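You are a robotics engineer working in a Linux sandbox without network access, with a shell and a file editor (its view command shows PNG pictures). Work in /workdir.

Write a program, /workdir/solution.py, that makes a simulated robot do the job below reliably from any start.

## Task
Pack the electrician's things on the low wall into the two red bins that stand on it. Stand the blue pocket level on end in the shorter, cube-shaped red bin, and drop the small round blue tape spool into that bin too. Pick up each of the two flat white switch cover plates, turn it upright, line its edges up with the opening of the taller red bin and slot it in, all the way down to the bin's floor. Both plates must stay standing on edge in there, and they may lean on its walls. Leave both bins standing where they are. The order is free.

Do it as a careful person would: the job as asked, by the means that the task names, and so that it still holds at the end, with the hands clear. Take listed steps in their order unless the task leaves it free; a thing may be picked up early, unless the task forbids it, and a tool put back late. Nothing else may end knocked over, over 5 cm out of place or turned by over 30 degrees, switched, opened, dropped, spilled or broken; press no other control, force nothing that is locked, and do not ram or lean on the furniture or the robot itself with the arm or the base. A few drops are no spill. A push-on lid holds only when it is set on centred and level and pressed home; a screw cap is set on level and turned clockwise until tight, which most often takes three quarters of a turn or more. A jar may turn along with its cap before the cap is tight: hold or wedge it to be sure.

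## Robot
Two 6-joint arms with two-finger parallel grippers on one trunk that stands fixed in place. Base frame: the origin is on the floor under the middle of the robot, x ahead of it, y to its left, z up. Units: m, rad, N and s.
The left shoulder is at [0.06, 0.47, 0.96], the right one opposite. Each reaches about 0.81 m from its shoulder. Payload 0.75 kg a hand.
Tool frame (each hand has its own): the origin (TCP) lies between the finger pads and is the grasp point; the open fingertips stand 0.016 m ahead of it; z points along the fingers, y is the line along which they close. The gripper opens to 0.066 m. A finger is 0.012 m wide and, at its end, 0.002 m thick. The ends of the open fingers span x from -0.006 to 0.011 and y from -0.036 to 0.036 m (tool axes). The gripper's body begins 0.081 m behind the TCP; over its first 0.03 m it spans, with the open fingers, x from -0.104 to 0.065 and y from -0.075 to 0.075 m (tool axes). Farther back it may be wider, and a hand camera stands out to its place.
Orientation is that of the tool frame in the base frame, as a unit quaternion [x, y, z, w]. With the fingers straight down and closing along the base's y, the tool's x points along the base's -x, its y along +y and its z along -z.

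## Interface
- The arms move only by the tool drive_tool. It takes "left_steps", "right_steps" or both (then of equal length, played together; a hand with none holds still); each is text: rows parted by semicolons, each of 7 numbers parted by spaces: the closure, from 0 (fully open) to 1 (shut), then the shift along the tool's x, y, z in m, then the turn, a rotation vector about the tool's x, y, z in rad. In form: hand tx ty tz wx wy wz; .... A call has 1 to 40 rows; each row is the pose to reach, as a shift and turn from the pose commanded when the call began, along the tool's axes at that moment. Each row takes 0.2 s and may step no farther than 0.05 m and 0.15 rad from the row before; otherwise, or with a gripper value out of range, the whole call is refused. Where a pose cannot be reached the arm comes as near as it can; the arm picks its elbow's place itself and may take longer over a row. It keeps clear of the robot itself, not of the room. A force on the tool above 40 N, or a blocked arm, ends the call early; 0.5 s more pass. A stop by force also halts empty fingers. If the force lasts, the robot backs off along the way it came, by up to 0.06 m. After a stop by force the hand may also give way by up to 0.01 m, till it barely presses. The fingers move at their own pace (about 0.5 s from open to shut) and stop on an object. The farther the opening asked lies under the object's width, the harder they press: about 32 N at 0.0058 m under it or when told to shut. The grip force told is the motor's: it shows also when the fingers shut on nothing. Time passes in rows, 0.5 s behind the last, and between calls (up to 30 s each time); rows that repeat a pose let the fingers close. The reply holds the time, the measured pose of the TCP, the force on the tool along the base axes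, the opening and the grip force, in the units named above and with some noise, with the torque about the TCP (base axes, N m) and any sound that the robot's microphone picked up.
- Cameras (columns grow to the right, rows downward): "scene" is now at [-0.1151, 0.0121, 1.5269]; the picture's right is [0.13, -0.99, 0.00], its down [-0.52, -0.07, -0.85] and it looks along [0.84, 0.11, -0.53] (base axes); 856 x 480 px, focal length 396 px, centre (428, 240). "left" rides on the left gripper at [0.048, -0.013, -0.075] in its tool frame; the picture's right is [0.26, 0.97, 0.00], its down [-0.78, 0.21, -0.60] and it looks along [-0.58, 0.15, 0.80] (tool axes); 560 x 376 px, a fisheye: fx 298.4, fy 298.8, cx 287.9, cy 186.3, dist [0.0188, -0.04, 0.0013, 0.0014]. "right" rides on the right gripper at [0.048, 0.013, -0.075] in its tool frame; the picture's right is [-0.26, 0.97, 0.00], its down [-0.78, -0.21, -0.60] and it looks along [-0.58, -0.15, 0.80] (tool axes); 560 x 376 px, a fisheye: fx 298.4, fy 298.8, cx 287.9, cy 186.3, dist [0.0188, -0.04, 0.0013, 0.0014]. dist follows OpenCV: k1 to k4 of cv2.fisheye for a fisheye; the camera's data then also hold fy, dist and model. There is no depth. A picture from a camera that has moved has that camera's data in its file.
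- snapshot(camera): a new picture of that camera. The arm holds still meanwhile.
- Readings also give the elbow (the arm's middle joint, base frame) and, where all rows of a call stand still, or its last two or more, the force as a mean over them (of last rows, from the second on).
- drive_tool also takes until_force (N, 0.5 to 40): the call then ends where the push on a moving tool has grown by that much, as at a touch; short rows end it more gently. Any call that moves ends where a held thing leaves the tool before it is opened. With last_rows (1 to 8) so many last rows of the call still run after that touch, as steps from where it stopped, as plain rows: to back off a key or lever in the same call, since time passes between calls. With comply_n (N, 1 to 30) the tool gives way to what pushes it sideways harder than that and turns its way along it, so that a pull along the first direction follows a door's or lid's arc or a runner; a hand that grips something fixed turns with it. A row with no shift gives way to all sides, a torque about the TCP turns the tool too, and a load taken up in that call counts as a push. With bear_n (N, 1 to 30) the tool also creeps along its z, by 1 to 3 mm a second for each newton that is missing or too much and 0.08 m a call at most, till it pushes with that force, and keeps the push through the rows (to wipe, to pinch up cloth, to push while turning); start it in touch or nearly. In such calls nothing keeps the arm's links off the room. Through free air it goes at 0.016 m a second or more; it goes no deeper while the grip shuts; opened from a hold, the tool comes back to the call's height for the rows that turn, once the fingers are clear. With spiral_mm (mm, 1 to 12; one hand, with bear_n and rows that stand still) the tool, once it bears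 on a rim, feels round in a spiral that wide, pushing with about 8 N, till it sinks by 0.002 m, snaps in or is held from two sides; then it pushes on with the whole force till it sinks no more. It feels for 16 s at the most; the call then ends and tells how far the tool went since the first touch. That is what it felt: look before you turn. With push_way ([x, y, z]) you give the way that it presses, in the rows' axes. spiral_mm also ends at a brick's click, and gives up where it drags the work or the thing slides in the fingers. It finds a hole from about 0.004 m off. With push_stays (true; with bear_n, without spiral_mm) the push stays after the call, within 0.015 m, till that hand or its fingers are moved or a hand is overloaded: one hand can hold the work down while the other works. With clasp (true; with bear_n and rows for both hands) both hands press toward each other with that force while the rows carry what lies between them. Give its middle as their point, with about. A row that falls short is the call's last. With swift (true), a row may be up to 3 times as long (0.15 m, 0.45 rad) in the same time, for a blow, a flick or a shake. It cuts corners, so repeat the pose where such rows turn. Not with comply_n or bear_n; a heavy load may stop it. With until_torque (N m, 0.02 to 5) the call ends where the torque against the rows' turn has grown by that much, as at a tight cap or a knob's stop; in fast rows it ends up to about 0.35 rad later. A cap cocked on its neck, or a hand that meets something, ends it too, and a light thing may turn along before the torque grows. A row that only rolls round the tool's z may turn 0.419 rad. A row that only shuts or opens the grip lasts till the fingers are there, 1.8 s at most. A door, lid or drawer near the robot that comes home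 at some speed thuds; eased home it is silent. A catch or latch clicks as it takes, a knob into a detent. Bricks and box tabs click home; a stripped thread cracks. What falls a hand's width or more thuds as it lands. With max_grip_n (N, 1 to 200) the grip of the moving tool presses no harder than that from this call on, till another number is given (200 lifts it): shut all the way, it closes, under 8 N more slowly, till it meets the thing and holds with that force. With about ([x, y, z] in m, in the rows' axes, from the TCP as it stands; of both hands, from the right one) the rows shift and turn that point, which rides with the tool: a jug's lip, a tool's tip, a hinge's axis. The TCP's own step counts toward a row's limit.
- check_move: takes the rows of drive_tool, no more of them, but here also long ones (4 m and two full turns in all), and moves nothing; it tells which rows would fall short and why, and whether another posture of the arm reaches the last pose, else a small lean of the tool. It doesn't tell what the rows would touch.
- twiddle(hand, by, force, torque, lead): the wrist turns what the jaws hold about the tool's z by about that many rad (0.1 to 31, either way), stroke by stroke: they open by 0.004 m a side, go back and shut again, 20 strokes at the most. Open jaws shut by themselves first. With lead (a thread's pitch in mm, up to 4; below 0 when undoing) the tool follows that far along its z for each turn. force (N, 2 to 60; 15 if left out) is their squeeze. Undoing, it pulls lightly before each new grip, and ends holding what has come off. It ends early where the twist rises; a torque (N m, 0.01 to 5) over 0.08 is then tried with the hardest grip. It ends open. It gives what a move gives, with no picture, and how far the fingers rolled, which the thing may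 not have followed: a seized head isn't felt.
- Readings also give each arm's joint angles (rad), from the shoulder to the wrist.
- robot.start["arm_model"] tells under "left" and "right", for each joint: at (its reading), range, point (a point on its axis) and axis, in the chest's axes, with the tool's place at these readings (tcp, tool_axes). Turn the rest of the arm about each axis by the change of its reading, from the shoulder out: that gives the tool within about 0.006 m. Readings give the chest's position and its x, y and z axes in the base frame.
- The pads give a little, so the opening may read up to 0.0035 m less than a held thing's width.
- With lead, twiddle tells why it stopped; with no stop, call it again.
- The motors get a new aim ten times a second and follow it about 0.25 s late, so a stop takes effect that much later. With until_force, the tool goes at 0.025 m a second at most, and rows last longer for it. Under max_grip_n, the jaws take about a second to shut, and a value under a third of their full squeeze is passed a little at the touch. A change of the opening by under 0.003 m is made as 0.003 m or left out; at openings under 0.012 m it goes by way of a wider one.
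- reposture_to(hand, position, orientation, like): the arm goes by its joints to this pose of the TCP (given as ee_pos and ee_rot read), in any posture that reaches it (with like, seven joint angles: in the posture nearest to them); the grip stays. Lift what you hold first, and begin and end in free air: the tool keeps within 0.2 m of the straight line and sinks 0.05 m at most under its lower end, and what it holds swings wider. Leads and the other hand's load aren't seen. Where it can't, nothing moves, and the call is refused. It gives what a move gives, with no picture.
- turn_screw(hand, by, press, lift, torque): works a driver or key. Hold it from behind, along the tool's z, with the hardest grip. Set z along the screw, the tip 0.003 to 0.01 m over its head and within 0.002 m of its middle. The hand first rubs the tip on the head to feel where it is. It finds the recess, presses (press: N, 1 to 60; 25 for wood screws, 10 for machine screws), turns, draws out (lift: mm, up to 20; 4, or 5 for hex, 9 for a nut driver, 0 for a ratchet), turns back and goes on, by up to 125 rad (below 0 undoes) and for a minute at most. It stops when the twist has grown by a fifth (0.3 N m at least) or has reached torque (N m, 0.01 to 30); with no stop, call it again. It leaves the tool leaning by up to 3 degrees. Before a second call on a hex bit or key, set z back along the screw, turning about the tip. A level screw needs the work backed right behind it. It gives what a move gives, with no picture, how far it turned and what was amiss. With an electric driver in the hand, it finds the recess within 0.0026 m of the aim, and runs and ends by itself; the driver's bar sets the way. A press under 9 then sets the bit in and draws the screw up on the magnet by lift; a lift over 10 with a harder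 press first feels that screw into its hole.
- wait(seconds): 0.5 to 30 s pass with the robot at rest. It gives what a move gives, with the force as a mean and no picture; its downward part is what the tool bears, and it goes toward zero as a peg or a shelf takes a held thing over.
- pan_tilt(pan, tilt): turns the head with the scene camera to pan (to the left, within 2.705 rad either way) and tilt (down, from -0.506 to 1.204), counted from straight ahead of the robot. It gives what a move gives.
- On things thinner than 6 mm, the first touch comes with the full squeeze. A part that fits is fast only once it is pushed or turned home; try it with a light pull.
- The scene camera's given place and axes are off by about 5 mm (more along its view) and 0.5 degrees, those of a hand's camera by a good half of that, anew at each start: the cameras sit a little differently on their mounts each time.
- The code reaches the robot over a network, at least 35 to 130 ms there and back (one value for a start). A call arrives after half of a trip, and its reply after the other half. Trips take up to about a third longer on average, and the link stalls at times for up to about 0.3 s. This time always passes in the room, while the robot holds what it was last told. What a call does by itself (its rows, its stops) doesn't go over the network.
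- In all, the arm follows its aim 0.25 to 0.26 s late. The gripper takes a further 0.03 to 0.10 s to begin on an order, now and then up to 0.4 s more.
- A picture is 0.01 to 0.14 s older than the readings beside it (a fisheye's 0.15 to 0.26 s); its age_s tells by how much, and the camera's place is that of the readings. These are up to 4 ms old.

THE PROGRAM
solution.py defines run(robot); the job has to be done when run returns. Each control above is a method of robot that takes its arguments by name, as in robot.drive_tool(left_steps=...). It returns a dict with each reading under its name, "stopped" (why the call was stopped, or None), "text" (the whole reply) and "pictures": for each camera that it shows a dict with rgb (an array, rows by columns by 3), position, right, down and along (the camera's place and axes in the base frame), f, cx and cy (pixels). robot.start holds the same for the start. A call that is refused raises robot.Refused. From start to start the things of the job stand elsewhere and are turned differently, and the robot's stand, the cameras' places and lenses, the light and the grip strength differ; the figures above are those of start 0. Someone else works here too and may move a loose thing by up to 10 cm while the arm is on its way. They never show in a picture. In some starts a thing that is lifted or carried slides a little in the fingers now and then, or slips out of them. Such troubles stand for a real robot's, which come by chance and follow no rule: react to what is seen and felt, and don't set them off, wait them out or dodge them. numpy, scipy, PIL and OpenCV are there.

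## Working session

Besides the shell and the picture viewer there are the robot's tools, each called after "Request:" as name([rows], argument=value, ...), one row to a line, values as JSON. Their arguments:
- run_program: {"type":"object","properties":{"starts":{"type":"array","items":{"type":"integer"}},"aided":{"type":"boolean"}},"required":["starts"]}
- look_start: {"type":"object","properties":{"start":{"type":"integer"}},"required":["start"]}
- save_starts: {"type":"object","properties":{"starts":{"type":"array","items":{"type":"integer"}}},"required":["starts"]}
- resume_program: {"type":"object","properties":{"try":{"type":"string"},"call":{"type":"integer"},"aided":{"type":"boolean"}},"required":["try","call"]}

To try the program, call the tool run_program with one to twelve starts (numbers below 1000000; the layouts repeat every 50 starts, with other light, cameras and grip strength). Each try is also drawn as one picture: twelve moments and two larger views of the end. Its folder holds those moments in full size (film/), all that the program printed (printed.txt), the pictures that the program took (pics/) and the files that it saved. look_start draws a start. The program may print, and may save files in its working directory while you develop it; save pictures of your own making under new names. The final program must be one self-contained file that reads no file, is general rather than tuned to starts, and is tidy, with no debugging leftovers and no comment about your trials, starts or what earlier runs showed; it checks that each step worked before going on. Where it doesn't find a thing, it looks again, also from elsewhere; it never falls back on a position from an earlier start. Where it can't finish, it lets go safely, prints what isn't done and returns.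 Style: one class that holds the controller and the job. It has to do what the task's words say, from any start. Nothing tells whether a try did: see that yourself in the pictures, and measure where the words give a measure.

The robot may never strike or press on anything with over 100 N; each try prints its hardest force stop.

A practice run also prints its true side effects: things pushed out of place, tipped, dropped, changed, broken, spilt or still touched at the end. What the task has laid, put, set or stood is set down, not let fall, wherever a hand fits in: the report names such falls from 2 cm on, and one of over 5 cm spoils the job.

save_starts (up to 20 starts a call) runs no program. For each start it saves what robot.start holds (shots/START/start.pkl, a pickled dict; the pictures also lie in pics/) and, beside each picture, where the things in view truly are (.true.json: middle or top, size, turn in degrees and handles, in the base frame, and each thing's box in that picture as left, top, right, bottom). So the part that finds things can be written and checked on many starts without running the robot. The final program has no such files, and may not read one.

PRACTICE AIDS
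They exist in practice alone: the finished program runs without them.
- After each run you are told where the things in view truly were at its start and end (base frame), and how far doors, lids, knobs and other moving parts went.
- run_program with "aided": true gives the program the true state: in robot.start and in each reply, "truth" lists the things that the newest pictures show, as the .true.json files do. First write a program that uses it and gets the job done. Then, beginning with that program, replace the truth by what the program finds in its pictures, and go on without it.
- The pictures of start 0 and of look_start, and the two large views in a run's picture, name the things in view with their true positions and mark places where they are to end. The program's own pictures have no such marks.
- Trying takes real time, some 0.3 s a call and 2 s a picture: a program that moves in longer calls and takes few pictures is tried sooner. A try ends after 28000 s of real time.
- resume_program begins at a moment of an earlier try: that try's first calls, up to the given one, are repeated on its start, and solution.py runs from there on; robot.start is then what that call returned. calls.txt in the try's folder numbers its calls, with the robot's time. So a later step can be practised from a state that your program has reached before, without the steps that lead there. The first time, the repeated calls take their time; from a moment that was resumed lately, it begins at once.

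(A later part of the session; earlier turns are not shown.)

```bash
cd /workdir; ls dev dev/bak | head -250; cmp solution.py dev/bak/final_v5.py && echo same_as_v5; diff dev/p4_exec.py dev/bak/p4_exec_c14.py; wc -l dev/p*.py solution.py
```

```text
dev:
bak
build.sh
devtools.py
e1.py
e2.py
e3.py
e4.py
e5.py
ed.py
full.py
harness.py
last.py
lean2.py
lean3.py
lean4.py
lean5.py
lean6.py
lean7.py
lean8.py
lean9.py
lean_sim.py
lib.py
off.py
offbak.py
p1_base.py
p2_ctrl.py
p3_job.py
p4_exec.py
p4_old.py
p5_run.py
rebuild.py
rel.py
sheet.py
show.sh
sum.sh
t1.py
t10.py
t100.py
t11.py
t12.py
t13.py
t13b.py
t14.py
t15.py
t16.py
t17.py
t18.py
t19.py
t2.py
t20.py
t21.py
t22.py
t23.py
t24.py
t25.py
t26.py
t27.py
t28.py
t29.py
t3.py
t30.py
t31.py
t32.py
t33.py
t34.py
t35.py
t36.py
t37.py
t38.py
t39.py
t4.py
t40.py
t41.py
t42.py
t42b.py
t43.py
t44.py
t45.py
t46.py
t47.py
t48.py
t49.py
t5.py
t50.py
t51.py
t52.py
t53.py
t54.py
t55.py
t56.py
t57.py
t58.py
t6.py
t60.py
t61.py
t62.py
t63.py
t7.py
t70.py
t71.py
t72.py
t73.py
t74.py
t75.py
t76.py
t77.py
t78.py
t79.py
t8.py
t80.py
t81.py
t82.py
t83.py
t84.py
t85.py
t86.py
t87.py
t9.py
t90.py
t91.py
t92.py
t93.py
t94.py
t95.py
t96.py
t97.py
t98.py
t99.py
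track.py
vis.py
vv.py
x1.py
x2.py
x3.py
x4.py
x6.py
x7.py
x8.py

dev/bak:
final_v2.py
final_v3.py
final_v4.py
final_v5.py
harness.py
p1_base.py
p1_base_c10.py
p1_base_c11.py
p1_base_c12.py
p1_base_c13.py
p1_base_c13a.py
p1_base_c14.py
p2_ctrl.py
p2_ctrl_c10.py
p2_ctrl_c11.py
p2_ctrl_c12.py
p2_ctrl_c13.py
p2_ctrl_c13a.py
p2_ctrl_c14.py
p2_ctrl_c9.py
p3_job.py
p3_job_c10.py
p3_job_c11.py
p3_job_c12.py
p3_job_c13.py
p3_job_c13a.py
p3_job_c14.py
p3_job_c9.py
p4_exec.py
p4_exec_c10.py
p4_exec_c11.py
p4_exec_c12.py
p4_exec_c13.py
p4_exec_c13a.py
p4_exec_c14.py
p4_exec_c9.py
p4_old.py
p5_run.py
p5_run_c12.py
same_as_v5
498,499c498
<         Its likely poses are drawn and compared with what the picture shows beyond the plate
<         before it, which stands as it did or has been tipped against a wall.
---
>         Its likely poses are drawn and compared with what the picture shows beyond the plate before it.
502c501
<         stood = [other.inside for other in self.plates if other.packed and other is not plate]
---
>         earlier = [other.inside for other in self.plates if other.packed and other is not plate]
526,535c525,526
<         def likeliest(earlier):
<             known = drawn(earlier)
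<             explain = np.linalg.pinv(known)
< 
<             def novel(details):
<                 return unit(details - details @ explain @ known)
< 
<             seen = novel(detail(np.sqrt(inside.rgb[..., 1])))
<             return max(((np.max(novel(drawn([*earlier, pose])) @ seen) - cost, pose) for cost, pose in poses
<                         if all(apart(pose, other)[0] > 0.004 for other in earlier)), key=lambda pair: pair[0])
---
>         known = drawn(earlier)
>         explain = np.linalg.pinv(known)
537c528,532
<         ways = costs((-3, 0, 3), 0.002), costs(range(len(stood) + 1), 0)
---
>         def novel(details):
>             return unit(details - details @ explain @ known)
> 
>         seen = novel(detail(np.sqrt(inside.rgb[..., 1])))
>         ways = costs((-3, 0, 3), 0.002), costs(range(len(earlier) + 1), 0)
542,545c537,538
<         score, best = likeliest(stood)
<         if stood and score < 0.11:
<             foot = carried(spin(Z, -turn) @ stood[0], X * half[0])[1]
<             score, best = min((likeliest([resting(foot, side, 0, 0)]) for side in (-1, 1)), key=lambda pair: pair[0])
---
>         score, best = max(((np.max(novel(drawn([*earlier, pose])) @ seen) - cost, pose) for cost, pose in poses
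>                            if all(apart(pose, other)[0] > 0.004 for other in earlier)), key=lambda pair: pair[0])
   420 dev/p1_base.py
   659 dev/p2_ctrl.py
   377 dev/p3_job.py
   629 dev/p4_exec.py
   339 dev/p4_old.py
     4 dev/p5_run.py
  2082 solution.py
  4510 total
```

```bash
cd /workdir/dev; cat p4_exec.py
```

```text
    # ------------------------------------------------------------ keeping track of things

    def park(self, hand):
        if np.abs(self.parking(hand) - self.arms[hand].goal).max() > 0.2:
            self.travel(hand, self.parking(hand))

    def loose(self):
        return [thing for thing in self.things.values() if thing.model and not thing.holder and not thing.packed]

    def survey(self):
        """Finds the things that aren't where they were thought to be: with the head, then with the hands."""
        missing = self.loose()
        for thing in missing:
            if thing.pose is not None:
                thing.was_at = thing.pose
        for pan, tilt in HEAD_TURNS:
            self.order("pan_tilt", pan=pan, tilt=tilt)
            view = self.take("scene")
            if self.wall.pose is None:
                self.find_wall(view)
            report = self.fit(view).report
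            missing = self.find(view, [thing for thing in missing if thing.pose is None or (
                report[thing.name].worst < 0.4 if report[thing.name].shown > 12 else thing.missed)])
            if all(thing.searches > 1 for thing in missing):
                break
        if (pan, tilt) != HEAD_TURNS[0]:
            self.order("pan_tilt", pan=HEAD_TURNS[0][0], tilt=HEAD_TURNS[0][1])
        self.fence_off()
        for hand in HANDS:
            self.search(hand, [thing for thing in missing if thing.pose is None and thing.searches < 2])
        for thing in self.loose():
            thing.searches = 0 if thing.pose is not None else thing.searches + 1
            if thing.pose is not None and thing.was_at is not None:
                if thing.model.colour == "red":
                    self.carry_contents(thing)
                if thing.missed and apart(thing.pose, thing.was_at)[0] < 0.008:
                    thing.least -= 0.05
                    if thing.missed in HANDS and not self.held(thing.missed):
                        self.distrust(thing.missed)
            thing.missed = None
        self.fence_off()

    def search(self, hand, missing):
        """Looks along the wall for things with a hand's camera."""
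        if not missing or self.held(hand):
            return
        for share in (0.9, 0.5, 0.1):
            spot = carried(self.wall.pose, np.array([WALL_WIDTH / 2, share * self.arms[hand].shoulder[1], 0]))
            with suppress(Setback):
                self.travel(hand, self.viewpoint(hand, spot, 15, 0.33))
                missing = self.find(self.take(hand), missing)
            if not missing:
                break
        self.park(hand)

    def carry_contents(self, vessel):
        """What is packed goes along with a bin that has been found anew."""
        period = math.pi if vessel is self.tall else math.pi / 2
        turn = heading_of(vessel.pose[:3, 0]) - heading_of(vessel.was_at[:3, 0])
        vessel.pose = vessel.pose @ spin(Z, wrapped(turn, period) - turn)
        for thing in self.plates if vessel is self.tall else [self.level]:
            if thing.packed:
                self.stow(thing, thing.inside)

    def stow(self, thing, inside):
        """Notes where a thing stands in its bin."""
        thing.packed, thing.inside = True, inside
        self.put(thing, self.bin_for(thing).pose @ inside, [0] * 6)

    def bin_for(self, thing):
        return self.cube if thing.model.colour == "blue" else self.tall

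    def play(self, thing):
        """How far a thing may have shifted and turned unnoticed: in the fingers, or on the wall."""
        if thing.holder:
            return [0.005, 0.0007, 0.005, 1 * DEG, 6 * DEG, 1 * DEG]
        return [0.007, 0.007, 0, 0, 0, 5 * DEG]

    def reconsider(self, view, thing, seen):
        """Starts a thing afresh if it fits the picture well nearby; tells whether it does.

        A hand's camera sees the plate in its fingers edge-on, which isn't enough to place it anew.
        Glare and shade can hide the level's ends from it, so the level is kept as long as its sides fit.
        """
        if thing.holder == view.camera and (thing.model is MODELS["plate"] or seen.match > 0.55):
            return False
        pose, covariance = thing.pose, self.covariance.copy()
        if thing.holder:
            guesses = [pose @ frame(X * shift) for shift in (-0.015, 0.015)]
            widest = 6 if thing is self.level else 2
            guesses += [spin(Y, k * 16 * DEG) @ pose for k in range(-widest, widest + 1) if k]
        else:
            guesses = [frame(0.015 * way) @ pose for way in (X, -X, Y, -Y)]
        best = self.choose(view, thing, [pose, *guesses], self.play(thing))
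        better = best.match * best.shown > 1.15 * seen.match * seen.shown
        stayed = not thing.holder and apart(pose, best.pose)[0] < 0.008
        if best.worst > (0.65 if thing.holder else 0.55) and (better or stayed):
            return True
        thing.pose, self.covariance = pose, covariance
        return False

    def follow_swing(self, view):
        """The level can swing about the grip by its weight; it is turned so if it then fits plainly better."""
        level, pose, covariance = self.level, self.level.pose, self.covariance.copy()
        seen = self.fit(view, [level]).report[level.name]
        spread = np.multiply(self.play(level), [0.3, 1, 0.3, 1, 0.7, 1])
        best = self.choose(view, level, [spin(Y, k * 8 * DEG) @ pose for k in range(-3, 4)], spread)
        better = best.match * best.shown > 1.15 * seen.match * seen.shown
        if not (better and best.worst > 0.75 and apart(pose, best.pose)[1] > 3 * DEG):
            level.pose, self.covariance = pose, covariance

    def confirm(self, camera, *things, trusting=False):
        return self.bear_out(self.take(camera), things, trusting)

    def bear_out(self, view, things, trusting=False):
        """Makes sure by a picture that the things are about where they are thought to be."""
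        for thing in things:
            if thing.holder and not self.gripping(thing.holder):
                raise Setback(f"the {thing.name} has slipped out of the fingers")
            if thing.holder:
                self.blur(thing.slot, np.multiply(self.play(thing), 0.2))
            if thing is self.level and thing.holder == view.camera:
                self.follow_swing(view)
        report = self.fit(view).report
        for thing in things:
            seen, fewest = report[thing.name], 6 if thing.holder == view.camera else 13
            if seen.shown < fewest or thing.holder and (trusting or thing is self.spool):
                continue
            if seen.worst > (0.6 if thing.holder else thing.least) or self.reconsider(view, thing, seen):
                continue
            if not thing.holder:
                thing.missed = view.camera
                raise Setback(f"the {thing.name} isn't where it was")
            if view.camera == thing.holder and seen.worst < 0.4 and seen.match < 0.6:
                seen = self.fit(self.take("scene")).report[thing.name]
                if seen.worst < 0.6 or seen.shown < 13:
                    raise Setback(f"the {thing.name} has turned in the fingers")
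        return self.absorb(view)

    def gripping(self, hand):
        return self.reading[f"{hand}_finger_gap"] > 0.002

    def peer(self, hand, vessel):
        """Looks into a bin from above; gives the picture, a grid of rays through the opening and what they meet."""
        self.set_gap(hand, FULL_GAP)
        self.travel(hand, self.viewpoint(hand, vessel.pose[:3, 3] + Z * 0.04, 0, 0.18))
        view = self.confirm(hand, vessel)
        camera, steps = self.poses_in(view, self.state)[0], np.linspace(-0.46, 0.46, 80)
        spots = carried(vessel.pose, np.array(list(itertools.product(steps, steps, [0.5]))) * vessel.model.size)
        pixels = project(view.lens, camera, spots).reshape(len(steps), len(steps), 2)
        free, rgb = sampled(view.free, pixels) > 0.99, sampled(cv2.blur(view.image, (2, 2)), pixels)
        red, green, blue = cv2.split(cv2.blur(rgb, (3, 3)))
        return Record(view=view, eye=camera[:3, 3], rays=unit(spots - camera[:3, 3]), free=free, rgb=rgb,
                      not_red=(free & ((green > 0.55 * (red + 5)) | (blue > red))).ravel())

    def calibrate(self, hand, *things):
        """Looks at things from two sides, which tells how far the arm is off its readings."""
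        arm = self.arms[hand]
        if arm.calibrated:
            return
        middle = np.mean([thing.pose[:3, 3] for thing in things], axis=0)
        self.set_gap(hand, FULL_GAP)
        self.travel(hand, self.viewpoint(hand, middle, 30, 0.28, -10 * arm.side))
        self.look(hand)
        self.travel(hand, self.viewpoint(hand, middle, 5, 0.24, 15 * arm.side))
        view = self.take(hand)
        if any(thing is self.tall for thing in things):
            self.choose(view, self.tall, [self.tall.pose, self.tall.pose @ spin(Z, math.pi / 2)], self.play(self.tall))
        self.bear_out(view, things)
        arm.calibrated = True

    def take_turn(self, hand):
        """Gets the other arm out of the way."""
        self.park(other_hand(hand))

    # ------------------------------------------------------------ picking up and setting down

    def arrive(self, hand, make_plan, *things, second_look=False):
        """Goes to the start of a plan, and plans again till a look from there bears the plan out."""
        for _ in range(4):
            plan = make_plan()
            if not plan:
                raise Setback(f"the {hand} hand finds no way to reach the {things[0].name}")
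            before = [thing.pose for thing in things]
            if not self.held(hand) and self.arms[hand].gap != plan.gap:
                self.set_gap(hand, plan.gap)
            self.travel(hand, plan.q)
            self.confirm(hand, *things)
            if second_look:
                self.confirm("scene", things[-1])
            changes = np.array([apart(pose, thing.pose) for pose, thing in zip(before, things)])
            if np.all(changes < (0.005, 4 * DEG)):
                plan.relative = [inverse(before[0]) @ pose for pose in plan.poses]
                return plan
        if not things[0].holder:
            things[0].missed = hand
        raise Setback(f"the {things[0].name} doesn't stay put")

    def back_out(self, hand):
        """Leaves a tight place by the way noted for it; if that is out of reach, upward from the shoulder."""
        arm = self.arms[hand]
        path = subdivided([self.tool_at(hand, arm.goal), *arm.way_out], 0.016, 0.1)
        if arm.way_out and not self.trace(hand, path, arm.goal):
            arm.way_out = [self.tool_at(hand, arm.goal - [0, lift, 0, 0, 0, 0]) for lift in (0.04, 0.08, 0.12)]
        while arm.way_out:
            self.follow(hand, arm.way_out[:1], 0.06)
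            del arm.way_out[0]

    def pick(self, hand, thing, make_plan):
        """Takes hold of a thing by a plan, looking on the way in, and lifts it."""
        camera = "scene" if thing.model is MODELS["plate"] else hand
        leeway = [0.01 if thing is self.level else 0.005, 0.005, 0.005]
        plan = self.arrive(hand, make_plan, thing, second_look=camera != hand)
        *approach, grasp = plan.relative
        self.arms[hand].way_out, thing.touched = plan.poses[-2::-1], True
        for stops, speed in (([*approach, between(approach[-1], grasp, 0.55)], 0.08), ([grasp], 0.04)):
            before = thing.pose
            self.follow(hand, [thing.pose @ stop for stop in stops], speed)
            self.confirm(camera, thing)
            if np.linalg.norm(carried(inverse(before), thing.pose[:3, 3]) / leeway) > 1:
                raise Setback(f"the {thing.name} has shifted")
        self.settle(hand, 0.003)
        self.close_on(hand, thing, plan.gap)
        thing.lay_at = thing.pose @ plan.end
        self.put(thing, self.seated(thing, inverse(self.tool(hand)) @ thing.lay_at),
                 [0.002, 0.0005, 0.002, 1 * DEG, 3 * DEG, 1 * DEG], hand)
        self.arms[hand].way_out = []
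        self.follow(hand, [self.stand_off(hand, self.tool(hand), Z * 0.035)], 0.05)
        self.confirm(camera, thing)

    def close_on(self, hand, thing, gap):
        """Shuts the fingers with a thing's forces in turn, checking the opening after each.

        Fingers that have caught the spool's lower flange, where it would pop out, try again higher up.
        """
        narrowest, widest = thing.model.grips
        for _ in range(3):
            for force in thing.model.squeezes:
                with suppress(Setback):  # A slide from the spool's flange onto its core stops the call.
                    self.set_gap(hand, 0, max_grip_n=force)
                opening = self.reading[f"{hand}_finger_gap"]
                if not narrowest < opening < widest:
                    break
            else:
                return
            self.set_gap(hand, gap)
            if thing is not self.spool or opening < widest:
                break
            self.follow(hand, [frame(Z * 0.0025) @ self.tool(hand)], 0.04)
            self.settle(hand, 0.0015)
        raise Setback(f"the fingers didn't close on the {thing.name}")

    def seated(self, thing, pose):
        """A thing's pose in the hand once the fingers have squared it and centred it."""
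        faces = pose[:3, 2 if thing.model is MODELS["plate"] else 1]
        if thing is self.spool:
            faces = unit(Y - pose[1, 2] * pose[:3, 2])
        squared = frame(turn=np.cross(faces * np.sign(faces[1]), Y)) @ pose
        return frame(-Y * squared[1, 3]) @ squared

    def lower(self, hand, target, path, looks=(), feel=0.0):
        """Takes the load along a path in a target's frame, looking before some of its stops.

        With feel it goes up to that much further, till the arm falls behind its aim because
        the load stands. An arm that stays behind well before the end has met something.
        """
        load, arm, end = self.held(hand), self.arms[hand], path[-1][2, 3]
        if feel:
            path = path[:-1] + [frame(Z * height) @ path[-1] for height in np.arange(0.012, -feel - 0.001, -0.004)]
        for k, stop in enumerate(path):
            if k in looks:
                before = target.pose
                self.confirm(hand, target, load, trusting=load is not self.level)
                if apart(before, target.pose)[0] > 0.008:
                    raise Setback(f"the {target.name} has shifted")
            arm.way_out.insert(0, self.tool_at(hand, arm.goal))
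            goal = target.pose @ stop @ inverse(load.pose)
            self.follow(hand, [goal], 0.05)
            if stop[2, 3] > end + 0.01:
                self.settle(hand, 0.0038)
            behind = self.tool(hand)[2, 3] - goal[2, 3]
            left = behind + stop[2, 3] - end
            if behind > 0.007:
                self.follow(hand, [frame(Z * (behind - 0.003)) @ goal], 0.05)
                if left > 0.025:
                    raise Setback(f"the {load.name} has met something on its way down")
< truncated lines 288-346 >
...er(hand, cube).view)

    def find_side(self, hand):
        """Finds out which of its sides the level lies on, once it has been handled."""
        level, found = self.level, []
        x, y, heading = *level.pose[:2, 3], heading_of(level.pose[:3, 0])
        self.travel(hand, self.viewpoint(hand, level.pose[:3, 3], 5, 0.2))
        view = self.take(hand)
        for level.model in MODELS["level"], MODELS["level on its side"]:
            lying = frame((x, y, WALL_TOP + level.model.size[2] / 2), Z * heading)
            found.append((self.try_pose(view, level, lying, self.play(level)), level.model))
        best, level.model = max(found, key=lambda pair: pair[0].score)
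        self.put(level, best.pose, self.play(level))
        self.absorb(view)

    def find_standing(self, view):
        """Makes sure that the level is in the cube bin, and finds out how it stands there."""
        level, cube, spread = self.level, self.cube, [0.003, 0.003, 0.001] + [3 * DEG] * 3
        stood, length = cube.pose @ level.inside, level.model.size[0]
        if self.choose(view, level, [stood], spread).match < 0.5:
            foot = np.array([*carried(stood, X * length / 2)[:2], WALL_TOP + BIN_FLOOR])
            guesses = [stood]
            for heading, roll in itertools.product(np.arange(0, 360, 20) * DEG, (0, math.pi / 2)):
                way, spot = cube.pose[:3, :2].T @ spin(Z, heading)[:3, 0], carried(inverse(cube.pose), foot)[:2]
                reach = np.min((cube.model.size[:2] / 2 - 0.016 - spot * np.sign(way)) / (np.abs(way) + 1e-6))
                guesses.append(frame(foot, Z * heading) @ spin(Y, math.atan2(reach, cube.model.size[2]))
                               @ frame(Z * length / 2) @ hanging(roll))
            if self.choose(view, level, guesses, spread).match < 0.4:
                level.packed, level.done, level.pose = False, False, None
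                raise Setback("the level isn't seen in the cube bin")
        level.inside = inverse(cube.pose) @ level.pose

    def relay_spool(self):
        """The right hand moves the spool to where the left one reaches it."""
        hand, spool = "right", self.spool
        self.take_turn(hand)
        self.calibrate(hand, *[thing for thing in (self.tall, spool) if thing.pose is not None and not thing.holder])
        if not spool.holder:
            self.pick(hand, spool, lambda: self.plan_spool(hand, spool.pose))
        self.lay_down(hand, costs((0.04, 0.055), 0.05, 0.055), costs(np.arange(-0.04, 0.13, 0.02), 0.01, 0.06),
                      for_other=True)

    def pack_spool(self):
        hand, spool, cube = "left", self.spool, self.cube
        if spool.holder == "right" or not (spool.holder or spool.packed or self.plan_spool(hand, spool.pose)):
            self.relay_spool()
        self.take_turn(hand)
        if not spool.packed:
            self.calibrate(hand, cube)
            if not spool.holder:
                self.pick(hand, spool, lambda: self.plan_spool(hand, spool.pose))
                if carry := self.plan_carry(hand):
                    self.travel(hand, carry.q)
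            self.put_in(hand, self.arrive(hand, lambda: self.plan_drop(hand), cube, spool), (2,))
            spool.pose = None
            self.back_out(hand)
        inside = self.peer(hand, cube)
        if self.level.packed:
            self.find_standing(inside.view)
            level = placed(self.level.model.body, self.level.pose)
            inside.not_red &= np.isinf(first_hit(level, inside.eye, inside.rays, 0.004))
        if inside.not_red.mean() < 0.012:
            spool.packed = False
            raise Setback("the spool isn't seen in the cube bin")

    # ------------------------------------------------------------ the plates

    def stroke(self, hand, plate, hold, press):
        """Slides a plate under two fingertips, one stroke of the way to where it can be pinched.

        The fingertips aim lower than the plate's face by press. Gives the angle by which the plate fell short.
        """
        plan = self.arrive(hand, lambda: self.plan_sliding(hand, plate, hold), plate)
        self.arms[hand].way_out = plan.poses[:1]
        self.follow(hand, [frame(Z * 0.008) @ plate.pose @ plan.hold])
        self.confirm(hand, plate)
        self.follow(hand, [frame(-Z * press) @ plate.pose @ plan.hold], 0.025)
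        self.confirm(hand, plate)
        start, grip = plate.pose, inverse(plate.pose) @ self.tool(hand)
        grip = frame((*grip[:2, 3], plan.hold[2, 3] - press)) @ frame(turn=turn_of(grip))
        self.arms[hand].way_out = [self.stand_off(hand, plan.finish @ grip, Z * (0.04 + press))]
        self.follow(hand, [between(start, plan.finish, share) @ grip for share in np.linspace(0, 1, 6)[1:]], 0.05)
        self.back_out(hand)
        view = self.take(hand)
        guesses = [frame(plan.finish[:3, 3], turn_of(between(start, plan.finish, share)))
                   for share in (1, 0.8, 0.55, 0.3)]
        if self.choose(view, plate, guesses + [start], self.play(plate)).worst < 0.5:
            plate.missed = hand
            raise Setback(f"the {plate.name} didn't slide as planned")
        self.absorb(view)
        return apart(plate.pose, plan.finish)[1]

    def fetch_plate(self, hand, plate):
        """Slides a plate's end out over the wall's edge and pinches it there."""
        slotting = self.plan_slotting(hand, plate, self.holds)
        if not slotting:
            raise Setback(f"no way found to slot the {plate.name} in")
        plate.hold, press = slotting.hold, 0.006
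        for _ in range(10):
            if self.plan_pickup(hand, plate, plate.pose, plate.hold):
                return self.pick(hand, plate, lambda: self.plan_pickup(hand, plate, plate.pose, plate.hold, 0.002))
            if self.stroke(hand, plate, plate.hold, press) > 12 * DEG:
                press = min(0.01, press + 0.002)
        raise Setback(f"the {plate.name} doesn't get to the wall's edge")

    def turn_upright(self, hand, plate):
        """Turns a plate upright well beside its bin. If it has shifted in the fingers, the head finds out how."""
        slotting = self.plan_slotting(hand, plate, [(0, inverse(plate.pose))])
        if not slotting:
            self.holds = [(cost + 0.003 * (hold is plate.hold), hold) for cost, hold in self.holds]
            self.put_back(hand)
            raise Setback(f"the {plate.name} can't be slotted in as it is held")
        self.travel(hand, self.beside_bin(hand, slotting, costs(range(-60, 106, 15), 0.00002, 15)))
        view = self.take(hand)
        self.blur(plate.slot, np.multiply(self.play(plate), 0.2))
        if not self.gripping(hand) or self.fit(view).report[plate.name].worst > 0.6:
            self.bear_out(view, [plate])
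            return
        guesses = [spin(Y, angle * DEG) @ frame(Z * out) @ plate.pose
                   for angle in range(-96, 97, 16) for out in (0, 0.01)]
        for heading in (55, 80, 30):
            headings = costs((heading - 12, heading, heading + 12), 0.0003, heading)
            self.travel(hand, self.beside_bin(hand, slotting, headings))
            view, before = self.take("scene"), plate.pose
            seen = self.choose(view, plate, guesses, self.play(plate))
            if seen.worst < 0.7 or seen.shown < 14:
                plate.pose = before
                continue
            self.absorb(view)
            if seen.shown > 18:
                return

    def pack_plate(self, plate):
        hand, tall = "right", self.tall
        self.take_turn(hand)
        if not plate.packed:
            self.calibrate(hand, tall, plate)
            if not plate.holder:
                self.fetch_plate(hand, plate)
            self.turn_upright(hand, plate)
            plan = self.arrive(hand, lambda: self.plan_slotting(hand, plate, [(0, inverse(plate.pose))]), tall, plate,
                               second_look=True)
            self.put_in(hand, plan, (2, 4))
            plate.stand = plan.stand
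            above = self.stand_off(hand, self.tool(hand), Z * 0.055)
            self.arms[hand].way_out = [above, self.stand_off(hand, above, Z * 0.01 - 0.04 * self.toward(hand, above))]
            self.back_out(hand)
        self.find_slotted(self.peer(hand, tall), plate)

    def find_slotted(self, inside, plate):
        """Makes sure that a plate is in the tall bin, and finds out how it has come to rest.

        Its likely poses are drawn and compared with what the picture shows beyond the plate
        before it, which stands as it did or has been tipped against a wall.
        """
        tall, half, (turn, aside) = self.tall, plate.model.size / 2, plate.stand
        stood = [other.inside for other in self.plates if other.packed and other is not plate]
        walls = first_hit(placed(tall.model.body, tall.pose), inside.eye, inside.rays)
        top = abs(spin(Z, turn)[:2, 1] @ tall.model.size[:2]) / 2 - BIN_WALL - 1.3 * half[2]

        def detail(picture):
            picture = picture.reshape(inside.free.shape)
            return ((cv2.GaussianBlur(picture, None, 0.8) - cv2.GaussianBlur(picture, None, 4)) * inside.free).ravel()

        def drawn(poses):
            """How plates would look: fading downward, with a dark slot, and with a light or a dark top edge."""
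            pictures, nearest = np.zeros((2, len(walls))), walls
            for pose in poses:
                hit = first_hit(placed(plate.model.body, tall.pose @ pose), inside.eye, inside.rays)
                spots = carried(inverse(tall.pose @ pose), inside.eye + np.minimum(hit, 1)[:, None] * inside.rays)
                slot = np.all(np.abs(spots[:, :2]) < (0.008, 0.004), axis=1)
                shades = 1 - np.outer((0, 0.7), spots[:, 0] < 0.0001 - half[0])
                pictures = np.where(hit < nearest, (0.62 - 7 * spots[:, 0] - 1.3 * slot) * shades, pictures)
                nearest = np.minimum(nearest, hit)
            return np.array([detail(picture) for picture in pictures])

        def resting(foot, side, skew, layer):
            tilt = abs(side) * math.asin((side * (top - 2.1 * half[2] * layer) - foot) / (2 * half[0]))
            return self.slotted(turn + skew * DEG, foot, lean=tilt)

        def likeliest(earlier):
            known = drawn(earlier)
            explain = np.linalg.pinv(known)

            def novel(details):
                return unit(details - details @ explain @ known)

            seen = novel(detail(np.sqrt(inside.rgb[..., 1])))
            return max(((np.max(novel(drawn([*earlier, pose])) @ seen) - cost, pose) for cost, pose in poses
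                        if all(apart(pose, other)[0] > 0.004 for other in earlier)), key=lambda pair: pair[0])

        ways = costs((-3, 0, 3), 0.002), costs(range(len(stood) + 1), 0)
        outcomes = choices(costs(aside + np.linspace(-0.015, 0.015, 13), 3, aside), costs((-1, 0, 1), 0.04), *ways)
        for side in (-1, 1):
            outcomes += choices({side * (0.004 - top): 0.03, side * (0.009 - top): 0.03}, {side: 0}, *ways)
        poses = [(cost, resting(*choice)) for cost, choice in outcomes]
        score, best = likeliest(stood)
        if stood and score < 0.11:
            foot = carried(spin(Z, -turn) @ stood[0], X * half[0])[1]
            score, best = min((likeliest([resting(foot, side, 0, 0)]) for side in (-1, 1)), key=lambda pair: pair[0])
        if score < 0.11 or inside.not_red.mean() < 0.02:
            plate.packed, plate.pose = False, None
            raise Setback(f"the {plate.name} isn't seen in the tall bin")
        self.stow(plate, best)

    # ------------------------------------------------------------ the job

    def prepare(self):
        for hand in HANDS:
            self.swing(hand, self.parking(hand))
            self.sight_fingers(hand)
        self.survey()

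    def recover(self):
        """Gets the hands out of tight places and finds out where the things are."""
        self.order("wait", seconds=1.0)
        for hand in HANDS:
            load = self.held(hand)
            if load and not self.gripping(hand):
                load.pose = load.holder = None
            if self.held(hand) and not self.arms[hand].way_out and self.place(load)[2, 3] < WALL_TOP + 0.22:
                self.arms[hand].way_out = [self.stand_off(hand, self.tool(hand), Z * 0.02)]
            self.back_out(hand)
            if not self.held(hand):
                if self.arms[hand].gap == 0:
                    self.set_gap(hand, FULL_GAP)
                self.park(hand)
        self.survey()
        if any(self.held(hand) and self.bin_for(self.held(hand)).pose is None for hand in HANDS):
            self.clear_hands()
            self.survey()

    def persist(self, step, tries):
        """Tries a step till it works, looking at everything afresh after each setback."""
        for _ in range(tries):
            try:
                if self.upset and self.wall.pose is not None:
                    self.recover()
                self.upset = False
                step()
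                return
            except (Setback, self.robot.Refused) as setback:
                print(f"Setback: {setback}")
                self.upset = True

    def pack(self, thing):
        if thing is self.spool and thing.touched and thing.pose is None:
            thing.packed = True  # It may have fallen into its bin, which is looked into next.
        for needed in (self.bin_for(thing), thing):
            if needed.pose is None and not needed.packed:
                raise Setback(f"the {needed.name} isn't found")
        if thing is self.level:
            self.pack_level()
        elif thing is self.spool:
            self.pack_spool()
        else:
            self.pack_plate(thing)
        thing.done = True

    def empty_hands(self):
        for hand in HANDS:
            if self.held(hand):
                self.put_back(hand)

    def clear_hands(self):
        self.empty_hands()
        for hand in HANDS:
            self.park(hand)

    def work(self):
        """The level goes in before the spool, which would lie in its way; of the plates, the one nearer to the bin."""
        self.persist(self.prepare, 3)
        for last_round in (False, True):
            plates = sorted(self.plates, key=lambda plate: math.inf if plate.pose is None else -plate.pose[1, 3])
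            for thing in (self.level, self.spool, *plates):
                if not thing.done and (thing is not self.spool or self.level.done or last_round):
                    self.persist(partial(self.pack, thing), 5)
                    self.persist(self.empty_hands, 3)
        self.persist(self.clear_hands, 3)
        for thing in (self.level, self.spool, *self.plates):
            if not (thing.done and thing.packed):
                print(f"Not done: the {thing.name} isn't packed.")
            elif thing is not self.spool and slant_of(thing.pose) > 30 * DEG:
                print(f"The {thing.name} is in its bin, but seems to lean by over 30 degrees.")
```

```bash
cd /workdir/dev; sed -n 286,348p p4_exec.py; cat t100.py; cat t73.py; cat build.sh; cat x4.py
```

```text
                if left > 0.025:
                    raise Setback(f"the {load.name} has met something on its way down")
            if behind > 0.0038 and left < 0.025:
                return

    def release(self, hand, gap):
        """Opens the fingers; the load is then a thing of the room again."""
        load = self.held(hand)
        pose = self.place(load)
        self.set_gap(hand, gap)
        self.put(load, pose, [0.003] * 3 + [2 * DEG] * 3)
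        return load

    def put_in(self, hand, plan, looks, feel=0.0):
        """Lowers the load into a bin and lets go. One that slips out on the way down is looked for in the bin, too."""
        try:
            self.lower(hand, self.bin_for(self.held(hand)), plan.path, looks, feel)
        except Setback:
            if self.gripping(hand):
                raise
        self.stow(self.release(hand, plan.gap), plan.path[-1])

    def lay_down(self, hand, *places, **options):
        """Lays the load on the wall, at the best of some places."""
        load = self.held(hand)
        plan = self.arrive(hand, lambda: self.plan_laying(hand, *places, **options), load)
        self.lower(hand, self.wall, plan.path)
        self.release(hand, plan.gap)
        spot = (*load.pose[:2, 3], WALL_TOP + load.model.size[2] / 2)
        self.put(load, frame(spot, Z * heading_of(load.pose[:3, 0])), self.play(load))
        self.arms[hand].way_out = plan.poses[-1:]
        self.back_out(hand)
        self.confirm(hand, load)

    def put_back(self, hand):
        """Lays a load that can't be packed now down about where it was picked up."""
        x, y = self.held(hand).lay_at[:2, 3]
        self.lay_down(hand, costs((0.022, 0.03, 0.042, 0.056, 0.07), 0.05, x - self.wall.pose[0, 3]),
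                      costs(y + np.array([0, -0.015, 0.015, -0.04, 0.04, -0.08, 0.08]), 0.05, y))

    # ------------------------------------------------------------ the level and the spool

    def pack_level(self):
        hand, level, cube = "left", self.level, self.cube
        self.take_turn(hand)
        if not level.packed:
            self.calibrate(hand, level, cube)
            if not level.holder:
                if level.touched:
                    self.find_side(hand)
                self.pick(hand, level, lambda: self.plan_level(hand))
                if hoist := self.plan_hoist(hand):
                    self.follow(hand, hoist.poses, 0.1)
            if not self.plan_standing(hand, level.pose):
                self.put_back(hand)
                raise Setback("the level can't be stood in the cube bin as it is held")
            plan = self.arrive(hand, lambda: self.plan_standing(hand, level.pose), cube, level, second_look=True)
            self.put_in(hand, plan, (2, 3), feel=0.016)
            self.arms[hand].way_out = [self.stand_off(hand, self.tool(hand), -0.06 * self.tool(hand)[:3, 2])]
            self.back_out(hand)
        self.find_standing(self.peer(hand, cube).view)

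    def find_side(self, hand):
from rebuild import *
def foreign(P,tmpl,run,n):
    f=glob.glob(f'/workdir/runs/{run}/pics/{n:03d}_*.png')[0]; j=json.load(open(f[:-4]+'.json'))
    t=copy.copy(tmpl); t.lens=Record(focal=np.array([j['f'],j.get('fy',j['f'])]),centre=np.array([j['cx'],j['cy']])-.5,dist=j.get('dist'))
    return view_from(P,t,run,n)
def full_inside(P,v):
    s=inside_of(P,v,P.tall); red,green,blue=cv2.split(cv2.blur(s.rgb,(3,3)))
    s.not_red=(s.free&((green>.55*(red+5))|(blue>red))).ravel(); return s
def setup(n):
    L=load('066_start539'); P,t=at(L,L['views'][-1]['n']); P.state[24:30]=0; P.blur(P.JOINTS['right'],JOINT_ERRORS*1.5); P.blur(P.MOUNT['right'],[.002]*3+[.01]*3)
    for k in (P.level,P.spool,*P.plates): k.pose=None
    v=foreign(P,t,'067_start589',n); 
    for _ in range(3): P.absorb(v); P.blur(P.JOINTS['right'],JOINT_ERRORS*.5)
    return P,v
if __name__=='__main__':
    import inspect
    P,v=setup(278); print({k:(round(q.match,2),q.shown) for k,q in P.fit(v).report.items()})
    a,b=P.plates; stands=(a.stand,b.stand); print(stands)
    a.packed=b.packed=False
    first,second=sorted(P.plates,key=lambda p:abs(p.stand[1]))
    P.find_slotted(full_inside(P,v),first); I=first.inside; print(I[:3,3]*1e3,slant_of(I)/DEG)
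    for sg in (1,-1):
        P,v=setup(392); first,second=sorted(P.plates,key=lambda p:abs(p.stand[1])); first.inside=I; first.packed=True; second.stand=(second.stand[0],sg*second.stand[1])
        s=full_inside(P,v); print('not red',s.not_red.mean())
        def tr(fr,ev,arg):
            if fr.f_code.co_name=='likeliest':
                def r(fr,ev,arg):
                    if ev=='return': print('   earlier',[(e[:3,3]*1e3,round(slant_of(e)/DEG)) for e in fr.f_locals['earlier']],'score %.3f'%arg[0],arg[1][:3,3]*1e3,round(slant_of(arg[1])/DEG))
                return r
        sys.settrace(tr)
        try: P.find_slotted(s,second); print('ok')
        except Setback as e: print(e)
        sys.settrace(None)
from rebuild import *
import re,time
np.set_printoptions(precision=0,suppress=True,linewidth=200)
errs=[]
for run in sorted(sum([glob.glob(f'../runs/{a}*') for a in sys.argv[1:]],[])):
    ns=[int(n) for n in re.findall(r'TRUTH v(\d+) \[\(\'switch',open(run+'/debug.txt').read())]; run=run.split('/')[-1]; L=load(run)
    for n in ns:
        P,v=at(L,n); ps=[p for p in P.plates if p.packed]
        if len(ps)<2: continue
        prev=[r for r in L['views'] if r['n']==n-1][0]; p=[p for p in ps if prev['things'][p.name][1]]
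        if not p: continue
        p=p[0]; P.absorb(v); s=inside_of(P,v,P.tall); t0=time.time()
        try: P.find_slotted(s,p)
        except Setback as e: print(run,n,e); continue
        tl=truthlist(v)
        tr=[carried(inverse(P.tall.pose),np.array(k['centre'])-np.array(b['centre'])+P.tall.pose[:3,3]) for k in tl if 'plate' in k['name'] and k['centre'][2]>.9 for b in tl if b['name']=='tall parts bin' and 'centre' in b]
        ax=spin(Z,p.stand[0])[:3,1]; est=sorted(q.inside[:3,3]@ax*1e3 for q in ps); tru=sorted(t@ax*1e3 for t in tr)
        e=max(min(abs(a-b) for a in est) for b in tru) if tru else -1; errs.append(e)
        if e>4.5 or max(slant_of(q.inside) for q in ps)>10*DEG: print(run,n,'%.1fs'%(time.time()-t0),'est',np.array(est),'lean',np.array([slant_of(q.inside)/DEG for q in ps]),'true',np.array(tru),np.array([t[2]*1e3 for t in tr]),'err %.0f'%e)
print(len(errs),np.mean(errs),np.sum(np.array(errs)>4.5))
P,t=at('039_start30',65); v=view_from(P,t,'038_start30',333); P.doubt(P.tall,.002,DEG); P.absorb(v)
P.plates[0].stand=(0,-.012); P.find_slotted(inside_of(P,v,P.tall),P.plates[0]); print([slant_of(q.inside)/DEG for q in P.plates])
#!/bin/bash
cd /workdir/dev
if [ "$1" = final ]; then cat p1_base.py p2_ctrl.py p3_job.py p4_exec.py p5_run.py > ../solution.py
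else cat p1_base.py p2_ctrl.py p3_job.py p4_exec.py devtools.py harness.py $1 > ../solution.py; fi
python3 -m py_compile ../solution.py && wc -l ../solution.py
def experiment(P): P.work()
```

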